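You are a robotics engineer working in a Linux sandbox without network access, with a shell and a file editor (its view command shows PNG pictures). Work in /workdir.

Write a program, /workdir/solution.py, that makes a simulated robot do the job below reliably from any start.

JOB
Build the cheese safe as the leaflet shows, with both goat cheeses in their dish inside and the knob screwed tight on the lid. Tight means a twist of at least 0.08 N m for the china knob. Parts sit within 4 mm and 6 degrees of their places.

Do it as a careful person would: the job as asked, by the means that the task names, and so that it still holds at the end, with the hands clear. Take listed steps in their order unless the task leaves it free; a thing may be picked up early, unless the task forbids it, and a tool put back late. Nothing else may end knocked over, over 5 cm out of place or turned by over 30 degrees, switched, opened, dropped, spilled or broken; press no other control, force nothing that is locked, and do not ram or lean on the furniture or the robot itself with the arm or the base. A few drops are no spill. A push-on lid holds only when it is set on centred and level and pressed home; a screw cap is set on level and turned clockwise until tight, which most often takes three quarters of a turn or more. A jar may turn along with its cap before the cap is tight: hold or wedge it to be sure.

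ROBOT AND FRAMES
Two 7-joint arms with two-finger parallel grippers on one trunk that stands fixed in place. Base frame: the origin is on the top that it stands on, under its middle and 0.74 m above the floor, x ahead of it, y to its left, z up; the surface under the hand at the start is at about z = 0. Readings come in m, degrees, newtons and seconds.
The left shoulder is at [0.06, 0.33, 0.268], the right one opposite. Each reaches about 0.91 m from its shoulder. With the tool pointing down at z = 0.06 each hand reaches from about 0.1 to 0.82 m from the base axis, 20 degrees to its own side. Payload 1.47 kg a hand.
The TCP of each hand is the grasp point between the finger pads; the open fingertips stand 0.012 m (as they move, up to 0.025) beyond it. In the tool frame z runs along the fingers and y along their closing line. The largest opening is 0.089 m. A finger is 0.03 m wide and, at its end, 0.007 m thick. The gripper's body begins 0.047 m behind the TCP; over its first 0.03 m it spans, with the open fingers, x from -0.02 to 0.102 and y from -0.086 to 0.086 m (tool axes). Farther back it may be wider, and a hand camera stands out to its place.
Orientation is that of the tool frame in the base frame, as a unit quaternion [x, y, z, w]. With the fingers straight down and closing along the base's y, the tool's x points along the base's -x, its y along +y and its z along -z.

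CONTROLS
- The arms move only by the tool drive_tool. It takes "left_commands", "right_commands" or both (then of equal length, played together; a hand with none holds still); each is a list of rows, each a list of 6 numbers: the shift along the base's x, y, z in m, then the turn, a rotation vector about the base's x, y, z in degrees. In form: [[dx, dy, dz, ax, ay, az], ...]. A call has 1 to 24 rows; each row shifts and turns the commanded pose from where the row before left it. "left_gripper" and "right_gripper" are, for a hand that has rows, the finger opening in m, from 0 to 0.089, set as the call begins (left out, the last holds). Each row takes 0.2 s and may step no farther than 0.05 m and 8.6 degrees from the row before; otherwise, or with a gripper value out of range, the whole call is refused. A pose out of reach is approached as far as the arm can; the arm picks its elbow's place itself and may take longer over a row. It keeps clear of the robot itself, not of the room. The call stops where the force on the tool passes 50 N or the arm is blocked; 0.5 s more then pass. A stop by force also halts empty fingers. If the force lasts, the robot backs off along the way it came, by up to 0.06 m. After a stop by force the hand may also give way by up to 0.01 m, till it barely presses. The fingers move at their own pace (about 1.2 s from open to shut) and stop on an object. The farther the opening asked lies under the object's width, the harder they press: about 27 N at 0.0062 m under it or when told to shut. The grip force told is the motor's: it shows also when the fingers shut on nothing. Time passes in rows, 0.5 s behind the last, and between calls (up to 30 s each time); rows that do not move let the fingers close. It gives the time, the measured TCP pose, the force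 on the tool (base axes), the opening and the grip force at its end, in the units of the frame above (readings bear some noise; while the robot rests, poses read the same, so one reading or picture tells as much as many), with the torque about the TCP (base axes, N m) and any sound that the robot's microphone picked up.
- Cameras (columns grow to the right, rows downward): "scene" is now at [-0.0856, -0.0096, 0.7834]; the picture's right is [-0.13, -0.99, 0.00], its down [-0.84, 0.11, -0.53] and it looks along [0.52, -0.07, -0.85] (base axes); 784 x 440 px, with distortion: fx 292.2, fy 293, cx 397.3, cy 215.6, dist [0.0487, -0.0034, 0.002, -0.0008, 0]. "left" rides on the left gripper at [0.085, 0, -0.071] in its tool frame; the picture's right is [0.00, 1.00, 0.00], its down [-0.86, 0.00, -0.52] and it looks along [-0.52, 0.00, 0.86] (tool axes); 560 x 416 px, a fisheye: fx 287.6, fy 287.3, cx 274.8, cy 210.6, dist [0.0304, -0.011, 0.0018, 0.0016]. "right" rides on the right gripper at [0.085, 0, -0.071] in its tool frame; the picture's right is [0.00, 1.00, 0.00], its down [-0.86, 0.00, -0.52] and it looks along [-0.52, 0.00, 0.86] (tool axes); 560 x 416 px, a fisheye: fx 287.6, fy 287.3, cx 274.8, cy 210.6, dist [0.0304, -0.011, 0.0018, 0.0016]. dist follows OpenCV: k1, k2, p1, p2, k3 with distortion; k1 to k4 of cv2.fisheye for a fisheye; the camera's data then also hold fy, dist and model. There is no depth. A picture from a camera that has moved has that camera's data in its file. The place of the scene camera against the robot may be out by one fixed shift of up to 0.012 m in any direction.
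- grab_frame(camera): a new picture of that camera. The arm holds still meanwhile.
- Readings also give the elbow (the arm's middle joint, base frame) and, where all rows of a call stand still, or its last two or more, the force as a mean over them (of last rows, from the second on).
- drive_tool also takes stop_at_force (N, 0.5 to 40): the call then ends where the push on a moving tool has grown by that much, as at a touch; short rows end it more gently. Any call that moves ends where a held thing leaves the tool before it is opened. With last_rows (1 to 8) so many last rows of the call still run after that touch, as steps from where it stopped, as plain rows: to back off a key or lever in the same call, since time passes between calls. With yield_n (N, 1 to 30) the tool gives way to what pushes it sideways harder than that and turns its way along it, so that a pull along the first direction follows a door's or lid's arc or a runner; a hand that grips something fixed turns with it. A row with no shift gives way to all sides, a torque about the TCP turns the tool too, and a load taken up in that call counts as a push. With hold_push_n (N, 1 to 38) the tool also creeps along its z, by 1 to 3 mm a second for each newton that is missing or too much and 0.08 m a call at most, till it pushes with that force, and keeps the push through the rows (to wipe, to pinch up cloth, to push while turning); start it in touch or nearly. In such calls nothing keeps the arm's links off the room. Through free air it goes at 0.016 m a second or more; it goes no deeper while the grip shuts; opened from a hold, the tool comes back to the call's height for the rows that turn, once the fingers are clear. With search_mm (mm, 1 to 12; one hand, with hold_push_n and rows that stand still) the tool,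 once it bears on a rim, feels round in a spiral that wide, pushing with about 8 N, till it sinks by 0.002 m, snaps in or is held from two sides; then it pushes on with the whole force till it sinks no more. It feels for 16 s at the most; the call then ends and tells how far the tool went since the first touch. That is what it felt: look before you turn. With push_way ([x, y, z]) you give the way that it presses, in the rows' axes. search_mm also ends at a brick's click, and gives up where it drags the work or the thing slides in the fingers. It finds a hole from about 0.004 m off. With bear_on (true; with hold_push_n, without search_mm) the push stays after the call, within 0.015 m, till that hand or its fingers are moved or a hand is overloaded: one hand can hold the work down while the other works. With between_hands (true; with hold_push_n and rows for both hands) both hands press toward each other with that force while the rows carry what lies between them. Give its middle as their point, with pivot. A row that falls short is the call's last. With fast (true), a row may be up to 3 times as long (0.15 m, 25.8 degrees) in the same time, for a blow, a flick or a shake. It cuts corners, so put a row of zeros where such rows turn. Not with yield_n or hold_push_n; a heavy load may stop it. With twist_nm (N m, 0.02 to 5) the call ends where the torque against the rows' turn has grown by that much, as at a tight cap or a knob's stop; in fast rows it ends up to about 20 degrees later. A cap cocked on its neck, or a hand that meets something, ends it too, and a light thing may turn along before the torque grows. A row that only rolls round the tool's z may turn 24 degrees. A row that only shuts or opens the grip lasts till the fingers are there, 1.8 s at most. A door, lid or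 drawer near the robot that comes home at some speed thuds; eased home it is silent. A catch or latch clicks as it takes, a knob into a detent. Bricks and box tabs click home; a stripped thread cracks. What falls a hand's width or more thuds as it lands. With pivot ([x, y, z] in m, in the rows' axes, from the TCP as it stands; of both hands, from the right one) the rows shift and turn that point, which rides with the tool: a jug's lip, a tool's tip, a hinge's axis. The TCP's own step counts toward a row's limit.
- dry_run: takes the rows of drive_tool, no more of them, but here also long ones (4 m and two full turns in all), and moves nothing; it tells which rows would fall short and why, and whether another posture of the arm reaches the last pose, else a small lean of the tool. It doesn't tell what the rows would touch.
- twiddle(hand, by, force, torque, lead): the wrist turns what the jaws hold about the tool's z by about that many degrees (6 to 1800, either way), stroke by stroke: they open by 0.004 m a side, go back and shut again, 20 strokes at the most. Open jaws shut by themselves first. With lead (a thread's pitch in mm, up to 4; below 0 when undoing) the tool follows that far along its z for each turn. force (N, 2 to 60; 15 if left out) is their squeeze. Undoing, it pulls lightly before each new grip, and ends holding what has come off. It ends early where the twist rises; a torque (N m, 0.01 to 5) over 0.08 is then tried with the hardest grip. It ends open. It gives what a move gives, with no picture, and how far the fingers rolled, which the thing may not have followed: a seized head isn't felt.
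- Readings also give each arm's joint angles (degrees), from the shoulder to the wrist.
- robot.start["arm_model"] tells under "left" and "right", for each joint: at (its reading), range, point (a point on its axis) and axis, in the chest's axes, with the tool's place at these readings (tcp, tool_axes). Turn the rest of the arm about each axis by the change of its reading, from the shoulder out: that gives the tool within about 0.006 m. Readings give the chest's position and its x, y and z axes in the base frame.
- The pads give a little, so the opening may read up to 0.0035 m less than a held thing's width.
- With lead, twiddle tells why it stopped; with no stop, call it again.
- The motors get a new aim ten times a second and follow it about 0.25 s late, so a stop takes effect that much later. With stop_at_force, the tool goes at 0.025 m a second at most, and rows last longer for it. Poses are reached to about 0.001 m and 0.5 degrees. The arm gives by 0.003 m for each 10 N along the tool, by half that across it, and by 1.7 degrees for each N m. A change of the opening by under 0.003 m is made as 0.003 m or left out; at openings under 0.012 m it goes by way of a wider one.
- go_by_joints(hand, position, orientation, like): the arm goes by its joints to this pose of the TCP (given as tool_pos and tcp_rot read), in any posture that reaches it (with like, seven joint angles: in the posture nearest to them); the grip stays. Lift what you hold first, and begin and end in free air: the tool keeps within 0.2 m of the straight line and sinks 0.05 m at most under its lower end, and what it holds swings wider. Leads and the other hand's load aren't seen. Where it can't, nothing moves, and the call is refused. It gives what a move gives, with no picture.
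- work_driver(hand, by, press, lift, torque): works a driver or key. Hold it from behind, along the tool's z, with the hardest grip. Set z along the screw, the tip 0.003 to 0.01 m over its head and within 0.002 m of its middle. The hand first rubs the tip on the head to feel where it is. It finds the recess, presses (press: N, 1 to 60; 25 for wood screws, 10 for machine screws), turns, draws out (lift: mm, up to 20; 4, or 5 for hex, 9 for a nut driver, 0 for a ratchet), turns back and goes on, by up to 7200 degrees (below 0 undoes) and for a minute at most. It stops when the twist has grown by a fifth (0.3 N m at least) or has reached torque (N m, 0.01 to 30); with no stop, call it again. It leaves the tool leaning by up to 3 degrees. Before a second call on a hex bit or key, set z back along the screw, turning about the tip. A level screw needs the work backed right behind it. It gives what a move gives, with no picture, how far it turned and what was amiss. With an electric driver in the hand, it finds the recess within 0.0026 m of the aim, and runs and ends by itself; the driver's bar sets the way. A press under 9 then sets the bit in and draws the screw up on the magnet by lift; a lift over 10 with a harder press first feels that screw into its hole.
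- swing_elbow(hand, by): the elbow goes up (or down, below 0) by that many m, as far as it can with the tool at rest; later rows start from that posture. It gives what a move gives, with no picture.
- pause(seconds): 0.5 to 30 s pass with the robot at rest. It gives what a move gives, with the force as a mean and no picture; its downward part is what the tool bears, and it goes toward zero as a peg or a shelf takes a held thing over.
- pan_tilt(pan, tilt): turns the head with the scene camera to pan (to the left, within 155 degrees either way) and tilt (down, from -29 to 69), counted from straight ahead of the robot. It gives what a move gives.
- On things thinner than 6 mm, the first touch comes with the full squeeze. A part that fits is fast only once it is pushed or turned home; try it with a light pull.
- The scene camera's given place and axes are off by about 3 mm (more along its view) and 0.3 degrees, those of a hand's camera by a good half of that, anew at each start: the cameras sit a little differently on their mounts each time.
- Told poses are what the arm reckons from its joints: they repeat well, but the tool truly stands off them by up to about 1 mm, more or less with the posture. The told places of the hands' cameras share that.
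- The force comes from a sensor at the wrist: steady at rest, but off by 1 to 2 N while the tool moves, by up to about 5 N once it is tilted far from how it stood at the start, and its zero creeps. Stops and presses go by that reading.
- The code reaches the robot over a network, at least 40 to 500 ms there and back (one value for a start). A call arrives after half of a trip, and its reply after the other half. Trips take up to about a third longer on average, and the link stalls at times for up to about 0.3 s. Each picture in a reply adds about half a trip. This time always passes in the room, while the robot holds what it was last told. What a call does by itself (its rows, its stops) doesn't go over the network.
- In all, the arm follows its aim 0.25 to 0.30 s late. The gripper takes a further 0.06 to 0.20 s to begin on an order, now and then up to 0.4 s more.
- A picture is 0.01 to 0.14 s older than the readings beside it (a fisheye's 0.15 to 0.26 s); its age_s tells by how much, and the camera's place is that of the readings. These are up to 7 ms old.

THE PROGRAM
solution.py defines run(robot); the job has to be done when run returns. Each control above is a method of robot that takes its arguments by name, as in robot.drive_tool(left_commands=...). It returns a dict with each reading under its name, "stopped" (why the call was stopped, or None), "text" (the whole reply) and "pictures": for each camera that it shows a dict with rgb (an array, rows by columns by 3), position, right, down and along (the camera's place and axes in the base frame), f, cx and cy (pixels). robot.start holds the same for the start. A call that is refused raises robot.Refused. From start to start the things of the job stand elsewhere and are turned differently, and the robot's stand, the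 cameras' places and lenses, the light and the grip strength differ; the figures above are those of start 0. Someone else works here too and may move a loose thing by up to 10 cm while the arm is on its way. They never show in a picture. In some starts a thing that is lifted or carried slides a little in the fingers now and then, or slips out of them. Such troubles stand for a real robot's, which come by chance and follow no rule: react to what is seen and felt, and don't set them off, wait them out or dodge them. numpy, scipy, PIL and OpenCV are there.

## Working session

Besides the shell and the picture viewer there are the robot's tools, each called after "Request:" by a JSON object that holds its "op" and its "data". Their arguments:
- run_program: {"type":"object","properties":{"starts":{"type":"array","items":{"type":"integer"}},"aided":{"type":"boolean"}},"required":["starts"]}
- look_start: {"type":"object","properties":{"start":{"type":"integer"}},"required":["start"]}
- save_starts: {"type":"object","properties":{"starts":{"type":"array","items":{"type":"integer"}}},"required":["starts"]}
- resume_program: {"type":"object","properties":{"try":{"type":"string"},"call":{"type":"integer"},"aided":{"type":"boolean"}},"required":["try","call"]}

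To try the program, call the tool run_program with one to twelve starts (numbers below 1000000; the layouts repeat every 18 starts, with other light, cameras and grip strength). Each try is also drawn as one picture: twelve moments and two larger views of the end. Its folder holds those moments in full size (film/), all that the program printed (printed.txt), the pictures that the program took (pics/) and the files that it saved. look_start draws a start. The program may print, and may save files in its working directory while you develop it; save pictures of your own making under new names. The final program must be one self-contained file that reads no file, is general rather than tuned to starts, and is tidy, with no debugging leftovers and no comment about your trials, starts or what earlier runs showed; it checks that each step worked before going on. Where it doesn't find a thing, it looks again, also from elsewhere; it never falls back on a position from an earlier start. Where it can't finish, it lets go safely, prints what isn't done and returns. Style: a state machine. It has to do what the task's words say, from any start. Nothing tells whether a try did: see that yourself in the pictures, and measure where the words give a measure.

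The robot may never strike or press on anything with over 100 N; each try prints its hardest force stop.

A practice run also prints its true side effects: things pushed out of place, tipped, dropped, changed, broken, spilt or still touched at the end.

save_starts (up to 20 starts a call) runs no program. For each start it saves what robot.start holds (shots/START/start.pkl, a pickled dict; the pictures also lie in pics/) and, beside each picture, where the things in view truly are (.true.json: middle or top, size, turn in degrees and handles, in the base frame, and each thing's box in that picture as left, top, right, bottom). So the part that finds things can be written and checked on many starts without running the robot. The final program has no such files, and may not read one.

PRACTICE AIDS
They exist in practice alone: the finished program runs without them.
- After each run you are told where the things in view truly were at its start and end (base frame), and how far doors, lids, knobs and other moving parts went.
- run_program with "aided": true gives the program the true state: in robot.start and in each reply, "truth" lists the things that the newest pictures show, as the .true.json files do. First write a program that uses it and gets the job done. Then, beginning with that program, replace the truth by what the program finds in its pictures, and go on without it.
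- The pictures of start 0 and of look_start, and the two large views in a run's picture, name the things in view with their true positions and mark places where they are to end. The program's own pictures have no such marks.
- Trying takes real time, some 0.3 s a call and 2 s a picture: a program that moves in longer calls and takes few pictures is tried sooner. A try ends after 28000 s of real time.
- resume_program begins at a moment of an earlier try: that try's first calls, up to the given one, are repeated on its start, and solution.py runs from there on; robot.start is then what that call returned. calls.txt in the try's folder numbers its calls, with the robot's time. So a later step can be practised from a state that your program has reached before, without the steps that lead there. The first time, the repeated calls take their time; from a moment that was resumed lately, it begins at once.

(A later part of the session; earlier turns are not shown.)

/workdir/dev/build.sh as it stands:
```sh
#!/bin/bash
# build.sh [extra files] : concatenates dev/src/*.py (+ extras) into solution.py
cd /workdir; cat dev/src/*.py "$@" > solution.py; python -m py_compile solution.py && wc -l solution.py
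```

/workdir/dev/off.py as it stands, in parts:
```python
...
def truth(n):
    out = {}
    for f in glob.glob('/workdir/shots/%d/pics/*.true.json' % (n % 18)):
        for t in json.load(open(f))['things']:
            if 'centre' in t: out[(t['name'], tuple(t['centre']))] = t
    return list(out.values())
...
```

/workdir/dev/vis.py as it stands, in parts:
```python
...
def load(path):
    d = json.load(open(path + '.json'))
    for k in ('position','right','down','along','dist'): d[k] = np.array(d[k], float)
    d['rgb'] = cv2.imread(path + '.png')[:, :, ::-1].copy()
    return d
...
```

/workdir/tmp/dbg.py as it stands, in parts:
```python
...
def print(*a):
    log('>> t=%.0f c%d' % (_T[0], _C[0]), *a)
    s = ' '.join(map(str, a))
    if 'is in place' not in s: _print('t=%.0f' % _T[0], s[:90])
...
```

Request:
{"op": "run_program", "data": {"starts": [132,133,134,135,137,140,142,143], "aided": true}}

```text
start 132: the program ran to its end; ended at 3419 s after 1991 calls; force stops 0; side effects: none; picture: runs/045_start132/film.png
truly, at the start (base frame, m): cheese safe base middle [0.246, -0.068, 0.013], turned -85.0 degrees; grooved post middle [0.227, 0.29, 0.068], turned -90.0 degrees; grooved post middle [0.228, 0.23, 0.068], turned 0.0 degrees; grooved post middle [0.228, 0.17, 0.068], turned -90.0 degrees; grooved post middle [0.228, 0.11, 0.068], turned 0.0 degrees; long gauze panel middle [0.457, 0.256, 0.057], turned -90.0 degrees; long gauze panel middle [0.357, 0.256, 0.057], turned -90.0 degrees; short gauze panel middle [0.408, 0.126, 0.057], turned -90.0 degrees; short gauze panel middle [0.303, 0.126, 0.057], turned -90.0 degrees; blue stoneware dish middle [0.299, -0.299, 0.018], turned -88.0 degrees; goat cheese middle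 [0.306, -0.481, 0.027], turned -60.0 degrees; goat cheese middle [0.151, -0.457, 0.017], turned -69.0 degrees; cheese safe lid middle [0.436, -0.357, 0.036], turned -88.0 degrees; china knob middle [0.209, -0.273, 0.026], turned -126.0 degrees; lid board middle [0.358, -0.359, 0.011], turned -88.0 degrees; cheese safe leaflet middle [0.63, -0.465, 0.133], turned -90.0 degrees
truly, at the end (base frame, m): cheese safe base middle [0.247, -0.068, 0.013], turned -85.0 degrees; grooved post middle [0.295, 0.012, 0.064], turned -174.0 degrees; grooved post middle [0.308, -0.138, 0.064], turned 95.0 degrees; grooved post middle [0.185, 0.002, 0.064], turned -84.0 degrees; grooved post middle [0.199, -0.147, 0.064], turned 5.0 degrees; long gauze panel middle [0.302, -0.064, 0.073], turned -85.0 degrees; long gauze panel middle [0.193, -0.073, 0.073], turned -85.0 degrees; short gauze panel middle [0.355, -0.497, 0.011], turned 2.0 degrees; short gauze panel middle [0.303, 0.126, 0.057], turned -90.0 degrees; blue stoneware dish middle [0.247, -0.068, 0.029], turned -85.0 degrees; goat cheese middle [0.248, -0.096, 0.047], turned 20.0 degrees; goat cheese middle [0.244, -0.04, 0.047], turned 56.0 degrees; cheese safe lid middle [0.437, -0.357, 0.036], turned -88.0 degrees; china knob middle [0.209, -0.273, 0.026], turned -126.0 degrees; lid board middle [0.359, -0.359, 0.011], turned -88.0 degrees
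t=276 DROP cheese 4 of 27 [ 331. -439.  107.]
t=278 CARRY: practice drop
t=1063 DROP short panel 3 of 20 [399.  87. 178.]
t=1065 CARRY: practice drop
t=1249 The short panel is set down.
t=1266 APPROACH: the short panel is not where it was
t=3419 TIME CAP

start 133: the program ran to its end; ended at 3428 s after 1694 calls; force stops 0; side effects: none; picture: runs/045_start133/film.png
truly, at the start (base frame, m): cheese safe base middle [0.242, -0.024, 0.013], turned 146.0 degrees; grooved post middle [0.225, 0.34, 0.068], turned -90.0 degrees; grooved post middle [0.225, 0.28, 0.068], turned 0.0 degrees; grooved post middle [0.225, 0.22, 0.068], turned -90.0 degrees; grooved post middle [0.225, 0.16, 0.068], turned 0.0 degrees; long gauze panel middle [0.455, 0.305, 0.057], turned -90.0 degrees; long gauze panel middle [0.355, 0.305, 0.057], turned -90.0 degrees; short gauze panel middle [0.405, 0.175, 0.057], turned -90.0 degrees; short gauze panel middle [0.3, 0.175, 0.057], turned -90.0 degrees; blue stoneware dish middle [0.273, -0.244, 0.018], turned -88.0 degrees; goat cheese middle [0.289, -0.393, 0.027], turned 30.0 degrees; goat cheese middle [0.156, -0.408, 0.017], turned -36.0 degrees; cheese safe lid middle [0.411, -0.302, 0.036], turned -88.0 degrees; china knob middle [0.096, -0.234, 0.016], turned 25.0 degrees; panel board middle [0.34, 0.25, 0.015], turned -90.0 degrees; lid board middle [0.333, -0.304, 0.011], turned -88.0 degrees
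truly, at the end (base frame, m): cheese safe base middle [0.241, -0.024, 0.013], turned 146.0 degrees; grooved post middle [0.209, 0.064, 0.064], turned -123.0 degrees; grooved post middle [0.148, -0.027, 0.064], turned -34.0 degrees; short gauze panel middle [0.179, 0.019, 0.073], turned -124.0 degrees; cheese safe lid middle [0.241, -0.024, 0.128], turned -35.0 degrees; china knob middle [0.241, -0.024, 0.146], turned 172.0 degrees; panel board middle [0.339, 0.25, 0.015], turned -90.0 degrees; lid board middle [0.333, -0.304, 0.011], turned -88.0 degrees; small red t-shirt middle [0.611, -0.021, 0.032], its own corners (two of the hem, then the upper outer ends) [[0.526, -0.036, 0.002], [0.603, -0.017, 0.001], [0.659, -0.119, 0.001], [0.554, 0.053, 0.001]], the middle of its top edge [0.701, -0.049, 0.002], 21% lying open
t=258 DROP dish 17 of 18 [265. -23.  90.]
t=260 CARRY: practice drop
t=827 CARRY: stopped in row 13 (left hand): the held thing left the tool; the commanded pose is 
t=1354 DROP short panel 7 of 18 [304. 100. 248.]
t=1356 CARRY: practice drop
t=2503 The short panel is set down.
t=2582 The short panel is set down.
t=2945 The knob is set down.
t=2978 DROP knob 36 of 37 [266. -22. 216.]
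t=2980 CARRY: practice drop
t=3213 The knob is set down.
t=3428 TIME CAP

start 134: the program ran to its end; ended at 1801 s after 1132 calls; force stops 0; side effects: none; picture: runs/045_start134/film.png
truly, at the start (base frame, m): cheese safe base middle [0.309, 0.02, 0.013], turned 80.0 degrees; grooved post middle [0.275, 0.39, 0.068], turned -90.0 degrees; grooved post middle [0.275, 0.33, 0.068], turned 0.0 degrees; grooved post middle [0.275, 0.27, 0.068], turned -90.0 degrees; grooved post middle [0.275, 0.21, 0.068], turned 0.0 degrees; long gauze panel middle [0.505, 0.355, 0.057], turned -90.0 degrees; long gauze panel middle [0.405, 0.355, 0.057], turned -90.0 degrees; short gauze panel middle [0.455, 0.225, 0.057], turned -90.0 degrees; short gauze panel middle [0.35, 0.225, 0.057], turned -90.0 degrees; blue stoneware dish middle [0.294, -0.193, 0.018], turned -113.0 degrees; goat cheese middle [0.346, -0.403, 0.023], turned -121.0 degrees; goat cheese middle [0.179, -0.333, 0.017], turned 63.0 degrees; cheese safe lid middle [0.472, -0.254, 0.036], turned -87.0 degrees; china knob middle [0.164, -0.195, 0.016], turned -157.0 degrees; panel board middle [0.39, 0.3, 0.015], turned -90.0 degrees; lid board middle [0.394, -0.258, 0.011], turned -87.0 degrees
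truly, at the end (base frame, m): cheese safe base middle [0.308, 0.02, 0.013], turned 80.0 degrees; grooved post middle [0.349, -0.064, 0.064], turned 79.0 degrees; grooved post middle [0.266, 0.104, 0.064], turned -100.0 degrees; grooved post middle [0.24, -0.044, 0.064], turned -10.0 degrees; long gauze panel middle [0.253, 0.031, 0.073], turned 80.0 degrees; short gauze panel middle [0.294, -0.054, 0.073], turned -11.0 degrees; cheese safe lid middle [0.31, 0.021, 0.128], turned -101.0 degrees; china knob middle [0.31, 0.021, 0.146], turned -173.0 degrees
t=190 APPROACH: the dish is not where it was
t=356 DROP cheese 13 of 27 [ 395. -234.  111.]
t=358 CARRY: practice drop
t=1008 DROP short panel 1 of 16 [350. 225. 171.]
t=1010 CARRY: practice drop
t=1360 The knob is set down.
t=1412 DROP knob 14 of 21 [ 303. -102.  203.]
t=1413 CARRY: practice drop
t=1560 The knob is set down.
t=1801 The cheese safe is built.

start 135: the program ran to its end; ended at 2757 s after 1660 calls; force stops 0; side effects: none; picture: runs/045_start135/film.png
truly, at the start (base frame, m): cheese safe base middle [0.255, -0.081, 0.013], turned 57.0 degrees; grooved post middle [0.175, 0.29, 0.068], turned -90.0 degrees; grooved post middle [0.175, 0.23, 0.068], turned 0.0 degrees; grooved post middle [0.175, 0.17, 0.068], turned -90.0 degrees; grooved post middle [0.175, 0.11, 0.068], turned 0.0 degrees; long gauze panel middle [0.405, 0.255, 0.057], turned -90.0 degrees; long gauze panel middle [0.305, 0.255, 0.057], turned -90.0 degrees; short gauze panel middle [0.355, 0.125, 0.057], turned -90.0 degrees; short gauze panel middle [0.25, 0.125, 0.057], turned -90.0 degrees; blue stoneware dish middle [0.232, -0.298, 0.018], turned -90.0 degrees; goat cheese middle [0.235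, -0.412, 0.027], turned -90.0 degrees; goat cheese middle [0.168, -0.455, 0.027], turned -90.0 degrees; cheese safe lid middle [0.368, -0.36, 0.036], turned -90.0 degrees; china knob middle [0.065, -0.212, 0.016], turned -157.0 degrees; cheese safe leaflet middle [0.575, -0.448, 0.133], turned -91.0 degrees; lid board middle [0.29, -0.36, 0.011], turned -90.0 degrees
truly, at the end (base frame, m): cheese safe base middle [0.256, -0.081, 0.013], turned 57.0 degrees; grooved post middle [0.343, -0.048, 0.064], turned 147.0 degrees; grooved post middle [0.261, -0.174, 0.064], turned 58.0 degrees; grooved post middle [0.251, 0.013, 0.064], turned -123.0 degrees; grooved post middle [0.168, -0.113, 0.064], turned -33.0 degrees; long gauze panel middle [0.302, -0.11, 0.073], turned -123.0 degrees; long gauze panel middle [0.21, -0.049, 0.073], turned -123.0 degrees; short gauze panel middle [0.214, -0.142, 0.073], turned -33.0 degrees; short gauze panel middle [0.297, -0.017, 0.073], turned -33.0 degrees; blue stoneware dish middle [0.256, -0.081, 0.029], turned -123.0 degrees; goat cheese middle [0.241, -0.105, 0.047], turned -128.0 degrees; goat cheese middle [0.272, -0.059, 0.047], turned 27.0 degrees; cheese safe lid middle [0.383, -0.173, 0.028], turned -31.0 degrees; china knob middle [0.065, -0.212, 0.016], turned -157.0 degrees
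t=290 GRASP: stopped in row 5 (right hand): the held thing left the tool; the commanded pose is 
t=445 DROP cheese 0 of 27 [ 232. -417.  110.]
t=448 CARRY: practice drop
t=595 APPROACH: the right hand did not get where it was sent
t=717 APPROACH: the right hand did not get where it was sent
t=836 APPROACH: the right hand did not get where it was sent
t=956 APPROACH: the right hand did not get where it was sent
t=1080 APPROACH: the right hand did not get where it was sent
t=1203 APPROACH: the right hand did not get where it was sent
t=1326 APPROACH: the right hand did not get where it was sent
t=1892 GRASP: stopped in row 6 (left hand): the held thing left the tool; the commanded pose is n
t=2115 DROP long panel 10 of 26 [412. 122. 199.]
t=2117 CARRY: practice drop
t=2546 DROP lid 16 of 29 [ 359. -203.  249.]
t=2548 CARRY: practice drop
t=2631 CHOOSE: a lid is not in sight
t=2727 CHOOSE: a lid is not in sight
t=2756 Not done: lid not in place, knob not in place, knob not screwed tight

start 137: the program ran to its end; ended at 3401 s after 2540 calls; force stops 0; side effects: cs long1 is still touched; picture: runs/045_start137/film.png
truly, at the start (base frame, m): cheese safe base middle [0.398, 0.007, 0.013], turned 175.0 degrees; grooved post middle [0.275, 0.39, 0.068], turned -90.0 degrees; grooved post middle [0.275, 0.33, 0.068], turned 0.0 degrees; grooved post middle [0.275, 0.27, 0.068], turned -90.0 degrees; grooved post middle [0.275, 0.21, 0.068], turned 0.0 degrees; long gauze panel middle [0.505, 0.355, 0.057], turned -90.0 degrees; long gauze panel middle [0.405, 0.355, 0.057], turned -90.0 degrees; short gauze panel middle [0.455, 0.225, 0.057], turned -90.0 degrees; short gauze panel middle [0.35, 0.225, 0.057], turned -90.0 degrees; blue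 stoneware dish middle [0.285, -0.134, 0.018], turned 177.0 degrees; goat cheese middle [0.358, -0.313, 0.027], turned 179.0 degrees; goat cheese middle [0.239, -0.345, 0.027], turned 39.0 degrees; cheese safe lid middle [0.468, -0.26, 0.036], turned -90.0 degrees; china knob middle [0.177, -0.212, 0.016], turned -6.0 degrees; panel board middle [0.39, 0.3, 0.015], turned -90.0 degrees; lid board middle [0.39, -0.26, 0.011], turned -90.0 degrees
truly, at the end (base frame, m): cheese safe base middle [0.401, 0.013, 0.013], turned 176.0 degrees; grooved post middle [0.472, -0.047, 0.064], turned 176.0 degrees; grooved post middle [0.479, 0.062, 0.064], turned -94.0 degrees; grooved post middle [0.33, 0.072, 0.064], turned -94.0 degrees; grooved post middle [0.322, -0.038, 0.064], turned -4.0 degrees; long gauze panel middle [0.506, 0.355, 0.057], turned -90.0 degrees; long gauze panel middle [0.402, 0.063, 0.189], turned 175.0 degrees; short gauze panel middle [0.2, 0.079, 0.047], turned -60.0 degrees; short gauze panel middle [0.35, 0.225, 0.057], turned -90.0 degrees; blue stoneware dish middle [0.402, 0.013, 0.029], turned 176.0 degrees; goat cheese middle [0.373, 0.013, 0.047], turned -125.0 degrees; goat cheese middle [0.429, 0.009, 0.047], turned 66.0 degrees; cheese safe lid middle [0.468, -0.26, 0.036], turned -90.0 degrees; china knob middle [0.177, -0.212, 0.016], turned -6.0 degrees; panel board middle [0.391, 0.3, 0.015], turned -90.0 degrees; small red t-shirt middle [0.661, 0.029, 0.032], its own corners (two of the hem, then the upper outer ends) [[0.576, 0.014, 0.002], [0.653, 0.033, 0.001], [0.709, -0.069, 0.001], [0.604, 0.103, 0.001]], the middle of its top edge [0.751, 0.001, 0.002], 21% lying open
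t=493 DROP post 25 of 30 [472. 128. 242.]
t=495 CARRY: practice drop
t=615 FORCED TOW post 4
t=823 The short panel is set down.
t=869 The post is set down.
t=1309 INSERT: the long panel does not go into its place
t=1343 The long panel is set down.
t=1531 INSERT: the long panel does not go into its place
t=1565 The long panel is set down.
t=1768 INSERT: the long panel does not go into its place
t=1802 The long panel is set down.
t=1984 INSERT: the long panel does not go into its place
t=2019 The long panel is set down.
t=2201 INSERT: the long panel does not go into its place
t=2244 The long panel is set down.
t=2461 INSERT: the long panel does not go into its place
t=2495 The long panel is set down.
t=2688 INSERT: the long panel does not go into its place
t=2722 The long panel is set down.
t=2956 INSERT: the long panel does not go into its place
t=2991 The long panel is set down.
t=3202 INSERT: the long panel does not go into its place
t=3255 The long panel is set down.
t=3401 TIME CAP

start 140: the program ran to its end; ended at 2028 s after 1239 calls; force stops 0; side effects: none; picture: runs/045_start140/film.png
truly, at the start (base frame, m): cheese safe base middle [0.286, 0.014, 0.013], turned -25.0 degrees; grooved post middle [0.225, 0.39, 0.068], turned -90.0 degrees; grooved post middle [0.225, 0.33, 0.068], turned 0.0 degrees; grooved post middle [0.225, 0.27, 0.068], turned -90.0 degrees; grooved post middle [0.225, 0.21, 0.068], turned 0.0 degrees; long gauze panel middle [0.455, 0.355, 0.057], turned -90.0 degrees; long gauze panel middle [0.355, 0.355, 0.057], turned -90.0 degrees; short gauze panel middle [0.405, 0.225, 0.057], turned -90.0 degrees; short gauze panel middle [0.3, 0.225, 0.057], turned -90.0 degrees; blue stoneware dish middle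 [0.281, -0.199, 0.018], turned -90.0 degrees; goat cheese middle [0.301, -0.37, 0.027], turned 28.0 degrees; goat cheese middle [0.191, -0.341, 0.027], turned -79.0 degrees; cheese safe lid middle [0.417, -0.26, 0.036], turned -90.0 degrees; china knob middle [0.1, -0.113, 0.016], turned 49.0 degrees; panel board middle [0.34, 0.3, 0.015], turned -90.0 degrees; lid board middle [0.339, -0.26, 0.011], turned -90.0 degrees
truly, at the end (base frame, m): cheese safe base middle [0.286, 0.014, 0.013], turned -25.0 degrees; grooved post middle [0.331, -0.068, 0.064], turned 65.0 degrees; grooved post middle [0.194, -0.005, 0.064], turned -25.0 degrees; grooved post middle [0.242, 0.096, 0.064], turned -115.0 degrees; long gauze panel middle [0.262, -0.037, 0.073], turned 155.0 degrees; short gauze panel middle [0.218, 0.046, 0.073], turned -116.0 degrees; blue stoneware dish middle [0.286, 0.014, 0.029], turned 156.0 degrees; goat cheese middle [0.262, 0.024, 0.047], turned 93.0 degrees; cheese safe lid middle [0.286, 0.015, 0.128], turned -27.0 degrees; china knob middle [0.286, 0.015, 0.146], turned 145.0 degrees
t=207 ALIGN: stopped in row 4 (right hand): the held thing left the tool; the commanded pose is 
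t=392 DROP cheese 24 of 29 [342. -82. 110.]
t=394 CARRY: practice drop
t=514 FORCED TOW cheese 8
t=1020 DROP long panel 2 of 20 [360. 340. 172.]
t=1022 CARRY: practice drop
t=1263 The long panel is set down.
t=1583 DROP knob 0 of 23 [ 101. -110.   94.]
t=1585 CARRY: practice drop
t=1745 The knob is set down.
t=1786 The knob is set down.
t=2028 The cheese safe is built.

start 142: the program ran to its end; ended at 2237 s after 1282 calls; force stops 0; side effects: none; picture: runs/045_start142/film.png
truly, at the start (base frame, m): cheese safe base middle [0.318, -0.066, 0.013], turned -91.0 degrees; grooved post middle [0.228, 0.291, 0.068], turned -89.0 degrees; grooved post middle [0.23, 0.231, 0.068], turned 1.0 degrees; grooved post middle [0.231, 0.171, 0.068], turned -89.0 degrees; grooved post middle [0.232, 0.111, 0.068], turned 1.0 degrees; long gauze panel middle [0.459, 0.261, 0.057], turned -89.0 degrees; long gauze panel middle [0.359, 0.259, 0.057], turned -89.0 degrees; short gauze panel middle [0.412, 0.13, 0.057], turned -89.0 degrees; short gauze panel middle [0.307, 0.128, 0.057], turned -89.0 degrees; blue stoneware dish middle [0.294, -0.292, 0.018], turned -90.0 degrees; goat cheese middle [0.297, -0.406, 0.027], turned -90.0 degrees; goat cheese middle [0.2, -0.467, 0.027], turned 85.0 degrees; cheese safe lid middle [0.43, -0.355, 0.036], turned -90.0 degrees; china knob middle [0.121, -0.218, 0.016], turned -101.0 degrees; lid board middle [0.352, -0.354, 0.011], turned -90.0 degrees; panel board middle [0.345, 0.204, 0.015], turned -89.0 degrees
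truly, at the end (base frame, m): cheese safe base middle [0.318, -0.067, 0.013], turned -91.0 degrees; grooved post middle [0.263, 0.01, 0.064], turned -91.0 degrees; grooved post middle [0.261, -0.141, 0.064], turned -1.0 degrees; long gauze panel middle [0.262, -0.065, 0.073], turned -91.0 degrees; short gauze panel middle [0.316, -0.142, 0.073], turned 179.0 degrees; blue stoneware dish middle [0.319, -0.067, 0.029], turned -91.0 degrees; cheese safe lid middle [0.318, -0.066, 0.128], turned -92.0 degrees; china knob middle [0.318, -0.066, 0.146], turned 61.0 degrees
t=312 GRASP: stopped in row 8 (right hand): the held thing left the tool; the commanded pose is 
t=591 DROP post 10 of 19 [299. 127. 242.]
t=593 CARRY: practice drop
t=709 FORCED TOW post 14
t=914 The post is set down.
t=964 The post is set down.
t=1304 DROP long panel 17 of 21 [414.  -4. 248.]
t=1306 CARRY: practice drop
t=1471 The long panel is set down.
t=1837 The knob is set down.
t=1862 DROP knob 15 of 19 [ 301. -110.  216.]
t=1864 CARRY: practice drop
t=2237 The cheese safe is built.

start 143: the program ran to its end; ended at 1991 s after 1326 calls; force stops 0; side effects: none; picture: runs/045_start143/film.png
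truly, at the start (base frame, m): cheese safe base middle [0.375, -0.084, 0.013], turned -106.0 degrees; grooved post middle [0.275, 0.29, 0.068], turned -90.0 degrees; grooved post middle [0.275, 0.23, 0.068], turned 0.0 degrees; grooved post middle [0.275, 0.17, 0.068], turned -90.0 degrees; grooved post middle [0.275, 0.11, 0.068], turned 0.0 degrees; long gauze panel middle [0.505, 0.255, 0.057], turned -90.0 degrees; long gauze panel middle [0.405, 0.255, 0.057], turned -90.0 degrees; short gauze panel middle [0.455, 0.125, 0.057], turned -90.0 degrees; short gauze panel middle [0.35, 0.125, 0.057], turned -90.0 degrees; blue stoneware dish middle [0.35, -0.296, 0.018], turned 88.0 degrees; goat cheese middle [0.352, -0.473, 0.027], turned 95.0 degrees; goat cheese middle [0.19, -0.45, 0.017], turned -60.0 degrees; cheese safe lid middle [0.468, -0.36, 0.036], turned -90.0 degrees; china knob middle [0.199, -0.306, 0.016], turned 177.0 degrees; lid board middle [0.39, -0.36, 0.011], turned -90.0 degrees; cheese safe leaflet middle [0.669, -0.471, 0.133], turned -90.0 degrees
truly, at the end (base frame, m): cheese safe base middle [0.375, -0.084, 0.013], turned -106.0 degrees; grooved post middle [0.408, -0.171, 0.064], turned 74.0 degrees; grooved post middle [0.341, 0.004, 0.064], turned -106.0 degrees; grooved post middle [0.301, -0.141, 0.064], turned -16.0 degrees; long gauze panel middle [0.321, -0.068, 0.073], turned -105.0 degrees; blue stoneware dish middle [0.376, -0.085, 0.029], turned 74.0 degrees; cheese safe lid middle [0.375, -0.083, 0.128], turned -108.0 degrees; china knob middle [0.376, -0.083, 0.146], turned 46.0 degrees
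t=237 The lid is set down.
t=258 DROP dish 6 of 14 [ 377. -216.   89.]
t=259 CARRY: practice drop
t=331 CHOOSE: a dish is not in sight
t=414 FORCED TOW dish 9
t=1085 DROP long panel 1 of 24 [504. 255. 166.]
t=1086 CARRY: practice drop
t=1515 The knob is set down.
t=1596 The knob is set down.
t=1619 DROP knob 3 of 18 [ 157. -126.  128.]
t=1621 CARRY: practice drop
t=1991 The cheese safe is built.
```

```bash
cd /workdir; dev/build.sh; grep -h "JOB\|SURVEY\|>>" runs/045_start132/log.txt | sed -n '/DROP short/,$p' | sed 's/board \[.*lid \[[^;]*;//; s/placed.*//' | cut -c1-230 | head -50
```

```text
2040 solution.py
>> t=1063 c658 DROP short panel 3 of 20 [399.  87. 178.]
>> t=1065 c659 CARRY: practice drop
SURVEY t=1146 c718 #113  knob [ 209 -273   26] t0 s84; short [302 126  57] t0 s43; short [357 -45  49] t89 s56 
JOB t=1175 c727 right short panel [357.  -44.7  49. ] tilt 90  way 1 open 24 pen 0.0 pick [447.4  46.5  58.2 208.1   0.  -30. ] -> place None [ 350. -580.    0.] tilt 0 put [375.9 -41.7  88.3 221.7   0.   60. ]
>> t=1249 c771 The short panel is set down.
JOB t=1249 c773 right short panel [ 343.4 -581.9   47.5] tilt 0  way 1 open 24 pen 0.0 pick [379.2 -41.6  93.7 221.8   0.    0. ] -> place 9 [ 253.3 -142.5   26. ] tilt 0 put [269.3  44.1 119.7 140.7   0.    0. ]
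>> t=1266 c784 APPROACH: the short panel is not where it was
SURVEY t=1346 c843 #135  knob [ 209 -273   26] t0 s84; short [302 126  57] t0 s43; short [ 352 -532    8] t83 s66 
JOB t=1396 c852 right short panel [ 351.6 -532.     8.3] tilt 83 State.DRAG way 4 open 76 pen 0.0 pick [354.7 -34.7  33.  155.1   0.    0. ] end [ 351.9 -541.3   33. ]
SURVEY t=1505 c931 #150  knob [ 209 -273   26] t0 s84; short [302 126  57] t0 s43; short [ 352 -532    8] t96 s64 
JOB t=1555 c940 right short panel [ 351.7 -531.5    8.4] tilt 97 State.DRAG way 4 open 76 pen 0.0 pick [354.6 -34.6  33.1 155.1   0.    0. ] end [ 352.  -541.6   33.1]
SURVEY t=1664 c1019 #165  knob [ 209 -273   26] t0 s84; short [302 126  57] t0 s43; short [ 352 -532    8] t96 s63 
JOB t=1712 c1028 right short panel [ 351.8 -531.7    8.4] tilt 97 State.DRAG way 4 open 76 pen 0.0 pick [354.7 -34.7  33.2 125.2   0.   -0. ] end [ 352.  -541.6   33.2]
SURVEY t=1824 c1108 #180  knob [ 209 -273   26] t0 s84; short [302 126  57] t0 s43; short [ 352 -521    9] t82 s67 
JOB t=1873 c1117 right short panel [ 352.3 -520.5    8.6] tilt 83 State.DRAG way 5 open 76 pen 0.0 pick [348.9 -33.1  33.6 124.9   0.    0. ] end [ 352.9 -541.5   33.6]
SURVEY t=1988 c1200 #195  knob [ 209 -273   26] t0 s84; short [302 126  57] t0 s43; short [ 353 -507   10] t80 s67 
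JOB t=2036 c1209 right short panel [ 353.  -507.4   10.3] tilt 81 State.DRAG way 6 open 76 pen 0.0 pick [342.6 -31.2  35.9 122.8  -0.   -0. ] end [ 353.9 -541.6   35.9]
SURVEY t=2142 c1285 #210  knob [ 209 -273   26] t0 s84; short [302 126  57] t0 s43; short [ 353 -507   10] t80 s67 
JOB t=2191 c1294 right short panel [ 353.  -507.2   10.3] tilt 81 State.DRAG way 6 open 76 pen 0.0 pick [342.4 -31.2  35.9 122.8   0.    0. ] end [ 353.9 -541.6   35.9]
SURVEY t=2299 c1371 #225  knob [ 209 -273   26] t0 s84; short [302 126  57] t0 s43; short [ 353 -507   10] t80 s66 
JOB t=2349 c1380 right short panel [ 353.  -507.2   10.2] tilt 81 State.DRAG way 6 open 76 pen 0.0 pick [342.4 -31.2  35.7 122.7   0.    0. ] end [ 353.9 -541.6   35.7]
SURVEY t=2458 c1459 #240  knob [ 209 -273   26] t0 s84; short [302 126  57] t0 s43; short [ 354 -501   11] t79 s64 
JOB t=2506 c1468 right short panel [ 354.3 -501.5   11.4] tilt 79 State.DRAG way 6 open 76 pen 0.0 pick [340.6 -30.2  37.4 121.8  -0.   -0. ] end [ 355.4 -541.4   37.4]
SURVEY t=2614 c1546 #255  knob [ 209 -273   26] t0 s84; short [302 126  57] t0 s43; short [ 354 -501   11] t100 s63 
JOB t=2664 c1555 right short panel [ 354.3 -501.5   11.4] tilt 100 State.DRAG way 6 open 76 pen 0.0 pick [340.6 -30.2  37.3 121.8   0.    0. ] end [ 355.4 -541.7   37.3]
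SURVEY t=2783 c1641 #270  knob [ 209 -273   26] t0 s84; short [302 126  57] t0 s43; short [ 355 -500   12] t79 s67 
JOB t=2823 c1650 right short panel [ 354.7 -500.    11.6] tilt 79 State.DRAG way 6 open 76 pen 0.0 pick [340.2 -30.   37.6 121.5   0.    0. ] end [ 355.8 -541.5   37.6]
SURVEY t=2935 c1730 #285  knob [ 209 -273   26] t0 s84; short [302 126  57] t0 s43; short [ 355 -500   12] t100 s67 
JOB t=2976 c1739 right short panel [ 354.7 -499.8   11.7] tilt 101 State.DRAG way 6 open 76 pen 0.0 pick [340.1 -30.   37.7 121.7   0.    0. ] end [ 355.8 -541.6   37.7]
SURVEY t=3087 c1819 #300  knob [ 209 -273   26] t0 s84; short [302 126  57] t0 s43; short [ 355 -500   12] t100 s68 
JOB t=3130 c1828 right short panel [ 354.7 -500.    11.5] tilt 101 State.DRAG way 6 open 76 pen 0.0 pick [340.2 -30.   37.5 121.7   0.    0. ] end [ 355.8 -541.7   37.5]
SURVEY t=3237 c1905 #315  knob [ 209 -273   26] t0 s84; short [302 126  57] t0 s43; short [ 355 -498   12] t101 s66 
JOB t=3286 c1914 right short panel [ 354.9 -498.1   12. ] tilt 101 State.DRAG way 7 open 76 pen 0.0 pick [339.4 -29.7  38.1 121.5  -0.   -0. ] end [ 356.  -541.6   38.1]
SURVEY t=3392 c1990 #330  knob [ 209 -273   26] t0 s84; short [302 126  57] t0 s43; short [ 355 -496   13] t101 s71 
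>> t=3419 c1992 TIME CAP
```

```bash
cd /workdir; grep -n "JOB\|SURVEY\|>>" runs/045_start137/log.txt | sed -n '/DROP post/,$p' | cut -c1-330 | head -24; echo; awk '/JOB.*long panel/{c++} c==1' runs/045_start137/log.txt | cut -c1-170 | head -50
```

```text
82:>> t=493 c326 DROP post 25 of 30 [472. 128. 242.]
84:>> t=495 c327 CARRY: practice drop
86:SURVEY t=569 c385 #69 board [390 299   5] t0 s74; board [ 390 -260    5] t0 s58; base [398   7  13] t0 s58; lid [ 469 -260   36] t0 s61; long  [405 354  58] t0 s56; long  [505 354  58] t0 s54; short [455 224  58] t0 s53; short [350 225  58] t0 s49; post [275 329  68] t0 s61; knob [ 177 -212   16] t0 s74; post [483  46  36] t8
87:>> t=615 c394 FORCED TOW post 4
88:JOB t=615 c394 left post [483.5  46.1  36. ] tilt 90 State.DRAG way 4 open 0 pen -6.4 pick [509.8 -33.8  74.  183.8   0.    0. ] end [497.8  79.1  74. ]
104:SURVEY t=720 c472 #84 board [390 299   5] t0 s74; board [ 390 -260    5] t0 s58; base [398   7  13] t0 s58; lid [ 469 -260   36] t0 s61; long  [405 354  58] t0 s56; long  [505 354  58] t0 s54; short [455 224  58] t0 s53; short [350 225  58] t0 s49; post [275 329  68] t0 s61; knob [ 177 -212   16] t0 s74; post [516  96  10] t
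105:JOB t=766 c481 left short panel [455.  224.4  57.5] tilt 0  way 1 open 24 pen 0.0 pick [408.9 -15.  103.7 104.8   0.    0. ] -> place None [200.  80.   0.] tilt 0 put [286.5 -60.8  93.7 180.8   0.    0. ]
117:>> t=823 c524 The short panel is set down.
118:JOB t=823 c526 left post [516.1  96.4  10. ] tilt 90  way 1 open 38 pen 1.0 pick [488.6 -23.4  29.8 124.2  -0.   45. ] -> place None [140. 200.   0.] tilt 0 put [170.3 -55.2  97.9 205.2  -0.  -45. ]
129:>> t=869 c554 The post is set down.
130:JOB t=869 c556 left post [275.  329.3  67.5] tilt 0  way 1 open 38 pen 0.0 pick [215.   -0.2 111.  269.3   0.    0. ] -> place 3 [477.6  55.5   6. ] tilt 0 put [499.7 -33.3 107.  118.6   0.    0. ]
144:>> t=938 c604 The post is in place.
148:JOB t=951 c614 right post [140.1 197.9  57.4] tilt 0  way 1 open 38 pen 0.0 pick [532.7  81.  100.5  68.6  -0.  -15. ] -> place 6 [467.8 -54.8   6. ] tilt 0 put [489.4  34.3 106.6 321.   -0.  -15. ]
162:>> t=1029 c660 The post is in place.
163:JOB t=1045 c667 left long panel [405.1 354.4  57.5] tilt 0  way 1 open 24 pen 0.0 pick [346.    4.  103.7 265.9   0.    0. ] -> place 7 [402.4  62.9  26. ] tilt 0 put [434.3 -38.  119.7 213.3   0.   -0. ]
217:>> t=1309 c891 INSERT: the long panel does not go into its place
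223:>> t=1343 c919 The long panel is set down.
224:JOB t=1343 c921 left long panel [405.8 352.6  57.7] tilt 0  way 1 open 24 pen 0.0 pick [346.5   3.7 103.9 266.4   0.    0. ] -> place 7 [402.7  62.2  26. ] tilt 0 put [434.9 -38.  119.7 213.3   0.    0. ]
265:>> t=1531 c1066 INSERT: the long panel does not go into its place
271:>> t=1565 c1094 The long panel is set down.
272:JOB t=1565 c1096 left long panel [405.8 351.4  57.7] tilt 0  way 1 open 24 pen 0.0 pick [346.4   3.5 103.8 266.5   0.    0. ] -> place 7 [402.5  62.7  26. ] tilt 0 put [434.5 -38.  119.7 213.2   0.   -0. ]
314:>> t=1768 c1248 INSERT: the long panel does not go into its place
320:>> t=1802 c1277 The long panel is set down.
321:JOB t=1802 c1279 left long panel [406.  350.   57.7] tilt 0  way 1 open 24 pen 0.0 pick [346.6   3.3 103.9 266.4   0.    0. ] -> place 7 [402.9  62.9  26. ] tilt 0 put [434.7 -37.9 119.7 213.   -0.   -0. ]

JOB t=1045 c667 left long panel [405.1 354.4  57.5] tilt 0  way 1 open 24 pen 0.0 pick [346.    4.  103.7 265.9   0.    0. ] -> place 7 [402.4  62.9  26. ] tilt 0 put [43
   see long panel #113 0.85 0.86 0.59 0.53 0.57 0.43 [ 0.2 -0.6  0.   0.  -0.   0. ] tilt 0.0
   see long panel #113 0.86 0.86 0.58 0.53 0.57 0.43 [ 0. -0.  0.  0. -0.  0.] tilt 0.0
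   see long panel #114 0.82 0.82 0.43 0.82 0.42 0.36 [ 0.4  0.2  0.1  0.  -0.   0.1] tilt 0.0
   see long panel #115 0.68 0.68 0.44 0.36 0.39 0.30 [-0.4  0.   0.1 -0.  -0.  -0.1] tilt 0.0
   grip 0.0 -> w 5.6 F 26.7
   load #116 0.70 [ 0.4 -0.1 -0.3  0.   0.  -0.1] w 5.6 F 26.4
   load #117 0.52 [-0.  -0.4  0.2  0.1  0.  -0. ] w 5.6 F 26.9
   load #118 0.81 [ 0.1 -0.1 -0.   0.1  0.  -0. ] w 5.6 F 26.4
   see post #118 0.53 0.53 [ 0.2 -0.3  0.   1.2 -0.4  0.7] tilt 0.9
   see post #118 0.64 0.64 [ 0.1 -0.2 -0.6  0.7 -0.2 -1.4] tilt 0.9
   feel r0 touch [ -1.2  -1.8 100.3  -0.2   4.    0.2] tool [-8.2  2.5] F [0.1 0.3 1.3] lim 1.2 t 1082.2
   feel r0 touch [-1.3 -1.6 99.9 -0.2  3.9  0.2] tool [-8.1  2.2] F [-0.1  0.1  2.4] lim 0.8 t 1088.5
   feel r0 free [-2.5 -1.  95.9  0.4  4.3 -0.3] tool [-9.6  0.7] F [ 0.6 -0.1  0. ] lim 1.0 t 1097.9
   feel r0 touch [ 0.9 -2.2 93.2 -0.1  4.1 -0.3] tool [-5.7  2.7] F [-1.6 -0.3  1.1] lim 0.9 t 1100.2
   feel r0 touch [ 0.9 -2.9 90.5 -0.1  4.2  0.2] tool [-5.8  3.3] F [-2.3  0.1  2.2] lim 1.2 t 1108.6
   feel r0 touch [ 1.2 -1.7 88.3  0.   4.  -0.3] tool [-5.  2.] F [-1.9  0.4  1.1] lim 0.8 t 1116.0
   feel r0 touch [ 0.6 -2.4 90.1  0.   4.5  0.5] tool [-6.4  2.7] F [-1.3 -0.4  2.3] lim 1.2 t 1120.2
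   feel r0 free [ 0.8 -0.6 85.   0.1  4.1 -0.5] tool [-5.3  0.7] F [-1.3  0.4  0.1] lim 1.0 t 1130.9
   feel r0 free [ 0.1  0.2 75.   0.2  0.2 -0.5] tool [-0.2 -0.2] F [-0.9 -0.2  0.2] lim 4.1 t 1132.7
   ! 1137.5 stopped in row 20 (left hand): the force on the tool changed by as much as  [] [400.7  62.2 141. ]
   load #119 0.71 [ 0.3 -0.1 -0.3  0.  -0.   0. ] w 5.6 F 27.1
   see post #119 0.52 0.52 [ 0.2  0.1  0.   0.3  0.1 -0. ] tilt 1.2
   see post #119 0.73 0.73 [ 0.  -0.1 -0.  -0.   0.3 -1. ] tilt 0.7
   feel r1 free [-2.8 -1.8 95.2 -0.   4.2 -0.4] tool [-9.8  2.3] F [ 0.7 -0.5  0.3] lim 1.0 t 1156.5
   feel r1 touch [ 1.6 -1.7 86.8 -0.1  4.5 -0.3] tool [-5.1  2.1] F [-2.4  0.4  1.5] lim 1.4 t 1166.3
   feel r1 touch [ 2.8 -1.8 88.4 -0.2  4.2 -0.9] tool [-3.7  2.4] F [-3.2  0.4  1.7] lim 1.5 t 1172.9
   feel r1 touch [ 2.9 -1.8 89.8  0.1  3.9  0.4] tool [-3.2  2. ] F [-2.9  0.   2. ] lim 1.1 t 1178.3
   feel r1 touch [ 2.9 -0.4 91.7  0.3  4.  -1. ] tool [-3.5  0.3] F [-2.8  0.2  1.5] lim 0.2 t 1182.5
   feel r1 touch [ 3.2 -2.5 92.9  0.2  3.8  0.5] tool [-2.9  2.5] F [-2.5  0.2  1.2] lim 0.7 t 1186.7
   feel r1 touch [ 2.9 -0.9 96.  -0.1  3.7 -1.1] tool [-3.2  1.5] F [-2.  -0.1  1.3] lim 1.2 t 1189.8
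   feel r1 touch [ 2.9 -3.4 99.3 -0.2  4.   0.8] tool [-4.1  4. ] F [-1.4 -0.2  2.6] lim 1.8 t 1193.3
   load #120 0.70 [-0.2 -0.1  0.   0.1 -0.1  0. ] w 5.6 F 26.8
   see post #120 0.51 0.51 [-0.3  0.1 -0.   0.1  0.5 -1.2] tilt 1.3
   see post #120 0.67 0.67 [-0.2  0.2  0.1  0.5 -2.4 -0.8] tilt 2.9
   feel r2 free [-1.5 -2.1 95.1 -0.1  3.9 -0.1] tool [-7.8  2.8] F [0.9 0.  0.8] lim 1.3 t 1212.3
   feel r2 touch [-1.7 -1.7 90.4  0.4  4.3 -0. ] tool [-8.2  1.6] F [ 0.9 -0.4  2.2] lim 1.3 t 1217.8
   feel r2 touch [-1.3 -3.  90.7 -0.2  4.3  0.7] tool [-8.   3.8] F [ 0.7 -0.5  2.3] lim 1.2 t 1223.0
   feel r2 touch [-1.6 -2.1 90.3 -0.2  4.2 -0.6] tool [-8.1  2.9] F [0.3 0.  0.8] lim 0.7 t 1229.5
   feel r2 touch [-1.8 -3.9 90.7 -0.2  4.3  0.9] tool [-8.5  4.7] F [ 0.7 -0.3  2. ] lim 1.3 t 1234.7
   feel r2 touch [-2.8 -0.7 90.3  0.3  4.4 -0.5] tool [-9.4  0.7] F [0.5 0.3 1.2] lim 1.1 t 1239.9
   feel r2 touch [-1.8 -3.5 90.8 -0.1  4.4  1.4] tool [-8.6  4. ] F [ 0.8 -0.5  1.2] lim 0.7 t 1245.3
   feel r2 touch [-2.4 -1.2 90.4 -0.1  4.4 -1. ] tool [-9.   1.9] F [ 0.5 -0.2  1.5] lim 1.0 t 1250.6
   load #121 0.70 [-0.2 -0.1 -0.   0.1 -0.1  0. ] w 5.6 F 26.5
   see post #121 0.50 0.50 [ 0.1 -0.1  0.  -0.   0.1  0.4] tilt 1.4
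   see post #121 0.68 0.68 [ 0.1 -0.2 -0.  -0.5  2.8  1.7] tilt 0.9
   feel r3 free [-2.1 -2.  94.5 -0.2  4.  -0.2] tool [-8.3  2.8] F [ 0.5 -0.3 -0.2] lim 1.2 t 1267.8
   feel r3 touch [ 2.3 -1.9 87.1 -0.2  4.2 -0.2] tool [-3.8  2.7] F [-2.2  0.   1.3] lim 1.2 t 1276.4
   feel r3 touch [ 2.8 -1.1 86.8  0.4  4.3 -0.8] tool [-3.2  1. ] F [-3.4  0.3  1.3] lim 1.2 t 1281.7
   feel r3 touch [ 3.7 -2.5 88.6  0.1  4.1 -0.2] tool [-2.3  2.9] F [-3.4  1.   1.9] lim 1.2 t 1284.8
```

```bash
cd /workdir; sed -n 130,162p runs/045_start137/log.txt | cut -c1-190; python3 - <<'E'
import pickle,numpy as np
T=pickle.load(open('runs/045_start137/truth.pkl','rb')); S=pickle.load(open('runs/045_start137/states.pkl','rb'))
for k in list(range(84,86))+list(range(96,113)):
    print(k,[(t['centre'],t['yaw'],t['tilt']) for t in T.get(k,[]) if 'post' in t['name'] and 'centre' in t and (t['centre'][1]>.1 or t['centre'][0]>.4 or t['centre'][2]>.07)])
    if k in S: print('    bel',[((p[:2,3]*1000).round().astype(int).tolist(),round(np.degrees(np.arctan2(p[1,0],p[0,0]))),round(p[2,2]),pl) for n,p,pl in S[k][3] if n=='post' and (p[1,3]>.1 or p[0,3]>.4 or p[2,3]>.02)])
E
sed -n 200,206p dev/src/c_vision.py
```

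```text
JOB t=869 c556 left post [275.  329.3  67.5] tilt 0  way 1 open 38 pen 0.0 pick [215.   -0.2 111.  269.3   0.    0. ] -> place 3 [477.6  55.5   6. ] tilt 0 put [499.7 -33.3 107.  118.6   0. 
   see post #99 0.73 0.73 [ 0.5 -0.3  0.   0.   0.   0.7] tilt 0.0
   see post #99 0.73 0.73 [ 0.  -0.1  0.   0.   0.   0.1] tilt 0.0
   see post #100 0.66 0.66 [ 0.2 -0.6  0.   0.   0.   0.5] tilt 0.0
   see post #101 0.65 0.65 [  0.   -0.5   0.    0.    0.  -91.3] tilt 0.0
   grip 12.0 -> w 20.0 F 28.3
   load #102 0.69 [-0.6 -1.2 -1.6  0.5  0.3  0. ] w 20.0 F 28.2
   load #103 0.54 [-0.5  0.2  0.6 -0.1  0.1  0. ] w 20.0 F 27.5
   load #104 0.52 [-0.1  0.   0.4 -0.   0.2  0. ] w 20.0 F 28.1
   see base #104 0.62 0.62 [-0.6 -0.5  0.1 -0.   0.   0.2] tilt 0.0
   feel r0 free [-0.7 -0.8 12.8 -0.2  0.3  0. ] tool [-1.  -0.7] F [ 1.9 -0.6  0. ] lim 3.2 t 924.5
   feel r0 touch [-0.6 -0.6  0.2 -0.2  0.1  0. ] tool [-0.6 -0.6] F [2.3 1.6 2.6] lim 2.5 t 932.8
   see base #105 0.63 0.63 [-0.  -0.2 -0.1 -0.   0.  -0.1] tilt 0.0
   see post #105 0.52 0.52 [ 0.   0.  -0.  -0.3  0.1 -0.1] tilt 0.3
>> t=938 c604 The post is in place.
   unreachable right 11 [532.7  81.  100.5 248.6   0.   15. ] short: row 10, 11 (row 10: the arm would meet the other arm; short by 0.093 m and 9.0 degrees; ano
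   unreachable right 11 [529.6  80.1 106.4 249.5   0.   15. ] short: row 10, 11 (row 10: the arm would meet the other arm; short by 0.083 m and 9.0 degrees; ano
   unreachable right 11 [534.4  81.5 110.  248.1   0.   15. ] short: row 10, 11 (row 10: the arm would meet the other arm; short by 0.1 m and 10.0 degrees; anot
JOB t=951 c614 right post [140.1 197.9  57.4] tilt 0  way 1 open 38 pen 0.0 pick [532.7  81.  100.5  68.6  -0.  -15. ] -> place 6 [467.8 -54.8   6. ] tilt 0 put [489.4  34.3 106.6 321.   -0.
   see post #106 0.73 0.73 [-0.5  1.4  0.  -0.   0.   0.2] tilt 0.0
   see post #106 0.73 0.73 [-0.  0.  0. -0.  0.  0.] tilt 0.0
   see post #107 0.65 0.65 [-0.3  0.4  0.   0.  -0.   0.1] tilt 0.0
   see post #108 0.67 0.67 [-1.7  0.9  0.1 -0.  -0.   0.5] tilt 0.0
   grip 12.0 -> w 20.0 F 21.7
   load #109 0.65 [ 1.4  0.7 -1.4 -0.   0.7  0. ] w 20.0 F 21.5
   load #110 0.60 [-0.1  0.1 -0.   0.1 -0.2 -0. ] w 20.0 F 21.0
   load #111 0.58 [ 0.8  0.1 -0.3 -0.   0.2 -0. ] w 20.0 F 21.1
   see base #111 0.48 0.48 [ 0.5  1.9 -0.  -0.   0.  -0. ] tilt 0.0
   feel r0 free [-0.3  0.  13.8  0.1 -0.   0.1] tool [-3.7 -0.3] F [ 0.2 -0.5  0.4] lim 3.7 t 1017.8
   feel r0 touch [-0.1 -0.2  0.9  0.  -0.   0. ] tool [-0.4 -0.1] F [ 0.8 -1.7  4.7] lim 4.2 t 1023.8
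   see base #112 0.46 0.46 [-0.3  0.  -0.1 -0.   0.  -0.1] tilt 0.0
   see post #112 0.59 0.59 [ 0.  -0.  -0.  -0.1  0.4  0. ] tilt 0.4
>> t=1029 c660 The post is in place.
84 [([0.516, 0.096, 0.01], -127.0, 90), ([0.275, 0.33, 0.068], 0.0, 0)]
    bel [([275, 329], -1, 1, None)]
85 [([0.516, 0.096, 0.01], -127.0, 90), ([0.275, 0.33, 0.068], 0.0, 0)]
    bel [([275, 329], -1, 1, None), ([505, 153], 11, 0, None)]
96 [([0.139, 0.2, 0.116], -30.0, 179), ([0.275, 0.33, 0.068], 0.0, 0)]
    bel [([275, 329], -1, 1, None), ([526, 40], -87, 0, None)]
97 [([0.139, 0.199, 0.077], -30.0, 179), ([0.275, 0.33, 0.068], 0.0, 0)]
    bel [([275, 329], -1, 1, None), ([139, 198], -30, 1, None)]
98 [([0.14, 0.199, 0.058], -30.0, 180), ([0.275, 0.33, 0.068], 0.0, 0)]
    bel [([275, 329], -1, 1, None), ([140, 200], -30, 1, None)]
99 [([0.14, 0.199, 0.058], -30.0, 180), ([0.275, 0.33, 0.068], 0.0, 0)]
    bel [([275, 329], -1, 1, None), ([140, 198], -120, 1, None)]
100 [([0.14, 0.199, 0.058], -30.0, 180), ([0.275, 0.33, 0.068], 0.0, 0)]
    bel [([276, 329], 0, 1, None), ([140, 198], -120, 1, None)]
101 [([0.14, 0.199, 0.058], -30.0, 180), ([0.275, 0.33, 0.068], 0.0, 0)]
    bel [([276, 328], 0, 1, None), ([140, 198], -120, 1, None)]
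102 [([0.14, 0.199, 0.058], -30.0, 180), ([0.274, 0.328, 0.113], -1.0, 1)]
    bel [([276, 328], -91, 1, None), ([140, 198], -120, 1, None)]
103 [([0.14, 0.199, 0.058], -30.0, 180), ([0.477, 0.056, 0.151], -95.0, 0)]
    bel [([274, 328], -91, 1, None), ([140, 198], -120, 1, None)]
104 [([0.14, 0.199, 0.058], -30.0, 180), ([0.477, 0.055, 0.103], -95.0, 0)]
    bel [([476, 56], 175, 1, None), ([140, 198], -120, 1, None)]
105 [([0.14, 0.199, 0.058], -30.0, 180), ([0.477, 0.055, 0.064], -95.0, 0)]
    bel [([477, 55], 175, 1, 3), ([140, 198], -120, 1, None)]
106 [([0.14, 0.199, 0.058], -30.0, 180), ([0.477, 0.055, 0.064], -95.0, 0)]
    bel [([477, 55], 175, 1, 3), ([140, 198], -120, 1, None)]
107 [([0.14, 0.199, 0.058], -30.0, 180), ([0.477, 0.055, 0.064], -95.0, 0)]
    bel [([477, 55], 175, 1, 3), ([140, 199], -120, 1, None)]
108 [([0.14, 0.199, 0.058], -30.0, 180), ([0.477, 0.055, 0.064], -95.0, 0)]
    bel [([477, 55], 175, 1, 3), ([139, 200], -120, 1, None)]
109 [([0.14, 0.199, 0.113], -30.0, 180), ([0.477, 0.055, 0.064], -95.0, 0)]
    bel [([477, 55], 175, 1, 3), ([138, 201], -120, 1, None)]
110 [([0.466, -0.055, 0.156], 175.0, 179), ([0.477, 0.055, 0.064], -95.0, 0)]
    bel [([477, 55], 175, 1, 3), ([140, 199], -120, 1, None)]
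111 [([0.465, -0.055, 0.103], 175.0, 179), ([0.477, 0.055, 0.064], -95.0, 0)]
    bel [([477, 55], 175, 1, 3), ([468, -55], 85, 1, None)]
112 [([0.468, -0.054, 0.064], 175.0, 180), ([0.477, 0.056, 0.064], -95.0, 0)]
    bel [([477, 57], 175, 1, 3), ([468, -53], 85, 1, 6)]
            contrasts.append(np.tanh(2 * np.linalg.norm(colours[:, :-1] - colours[:, -1:], axis=2)).mean(1))
    return np.sum(contrasts, 0) / max(len(contrasts) - 1, 1)


def greyness(board, pose, pictures):
    """The share of a board's rim that looks greyer than the wooden table beside it."""
    outward = board.tangents[:, (1, 0, 2)] * (1, -1, 0)
```

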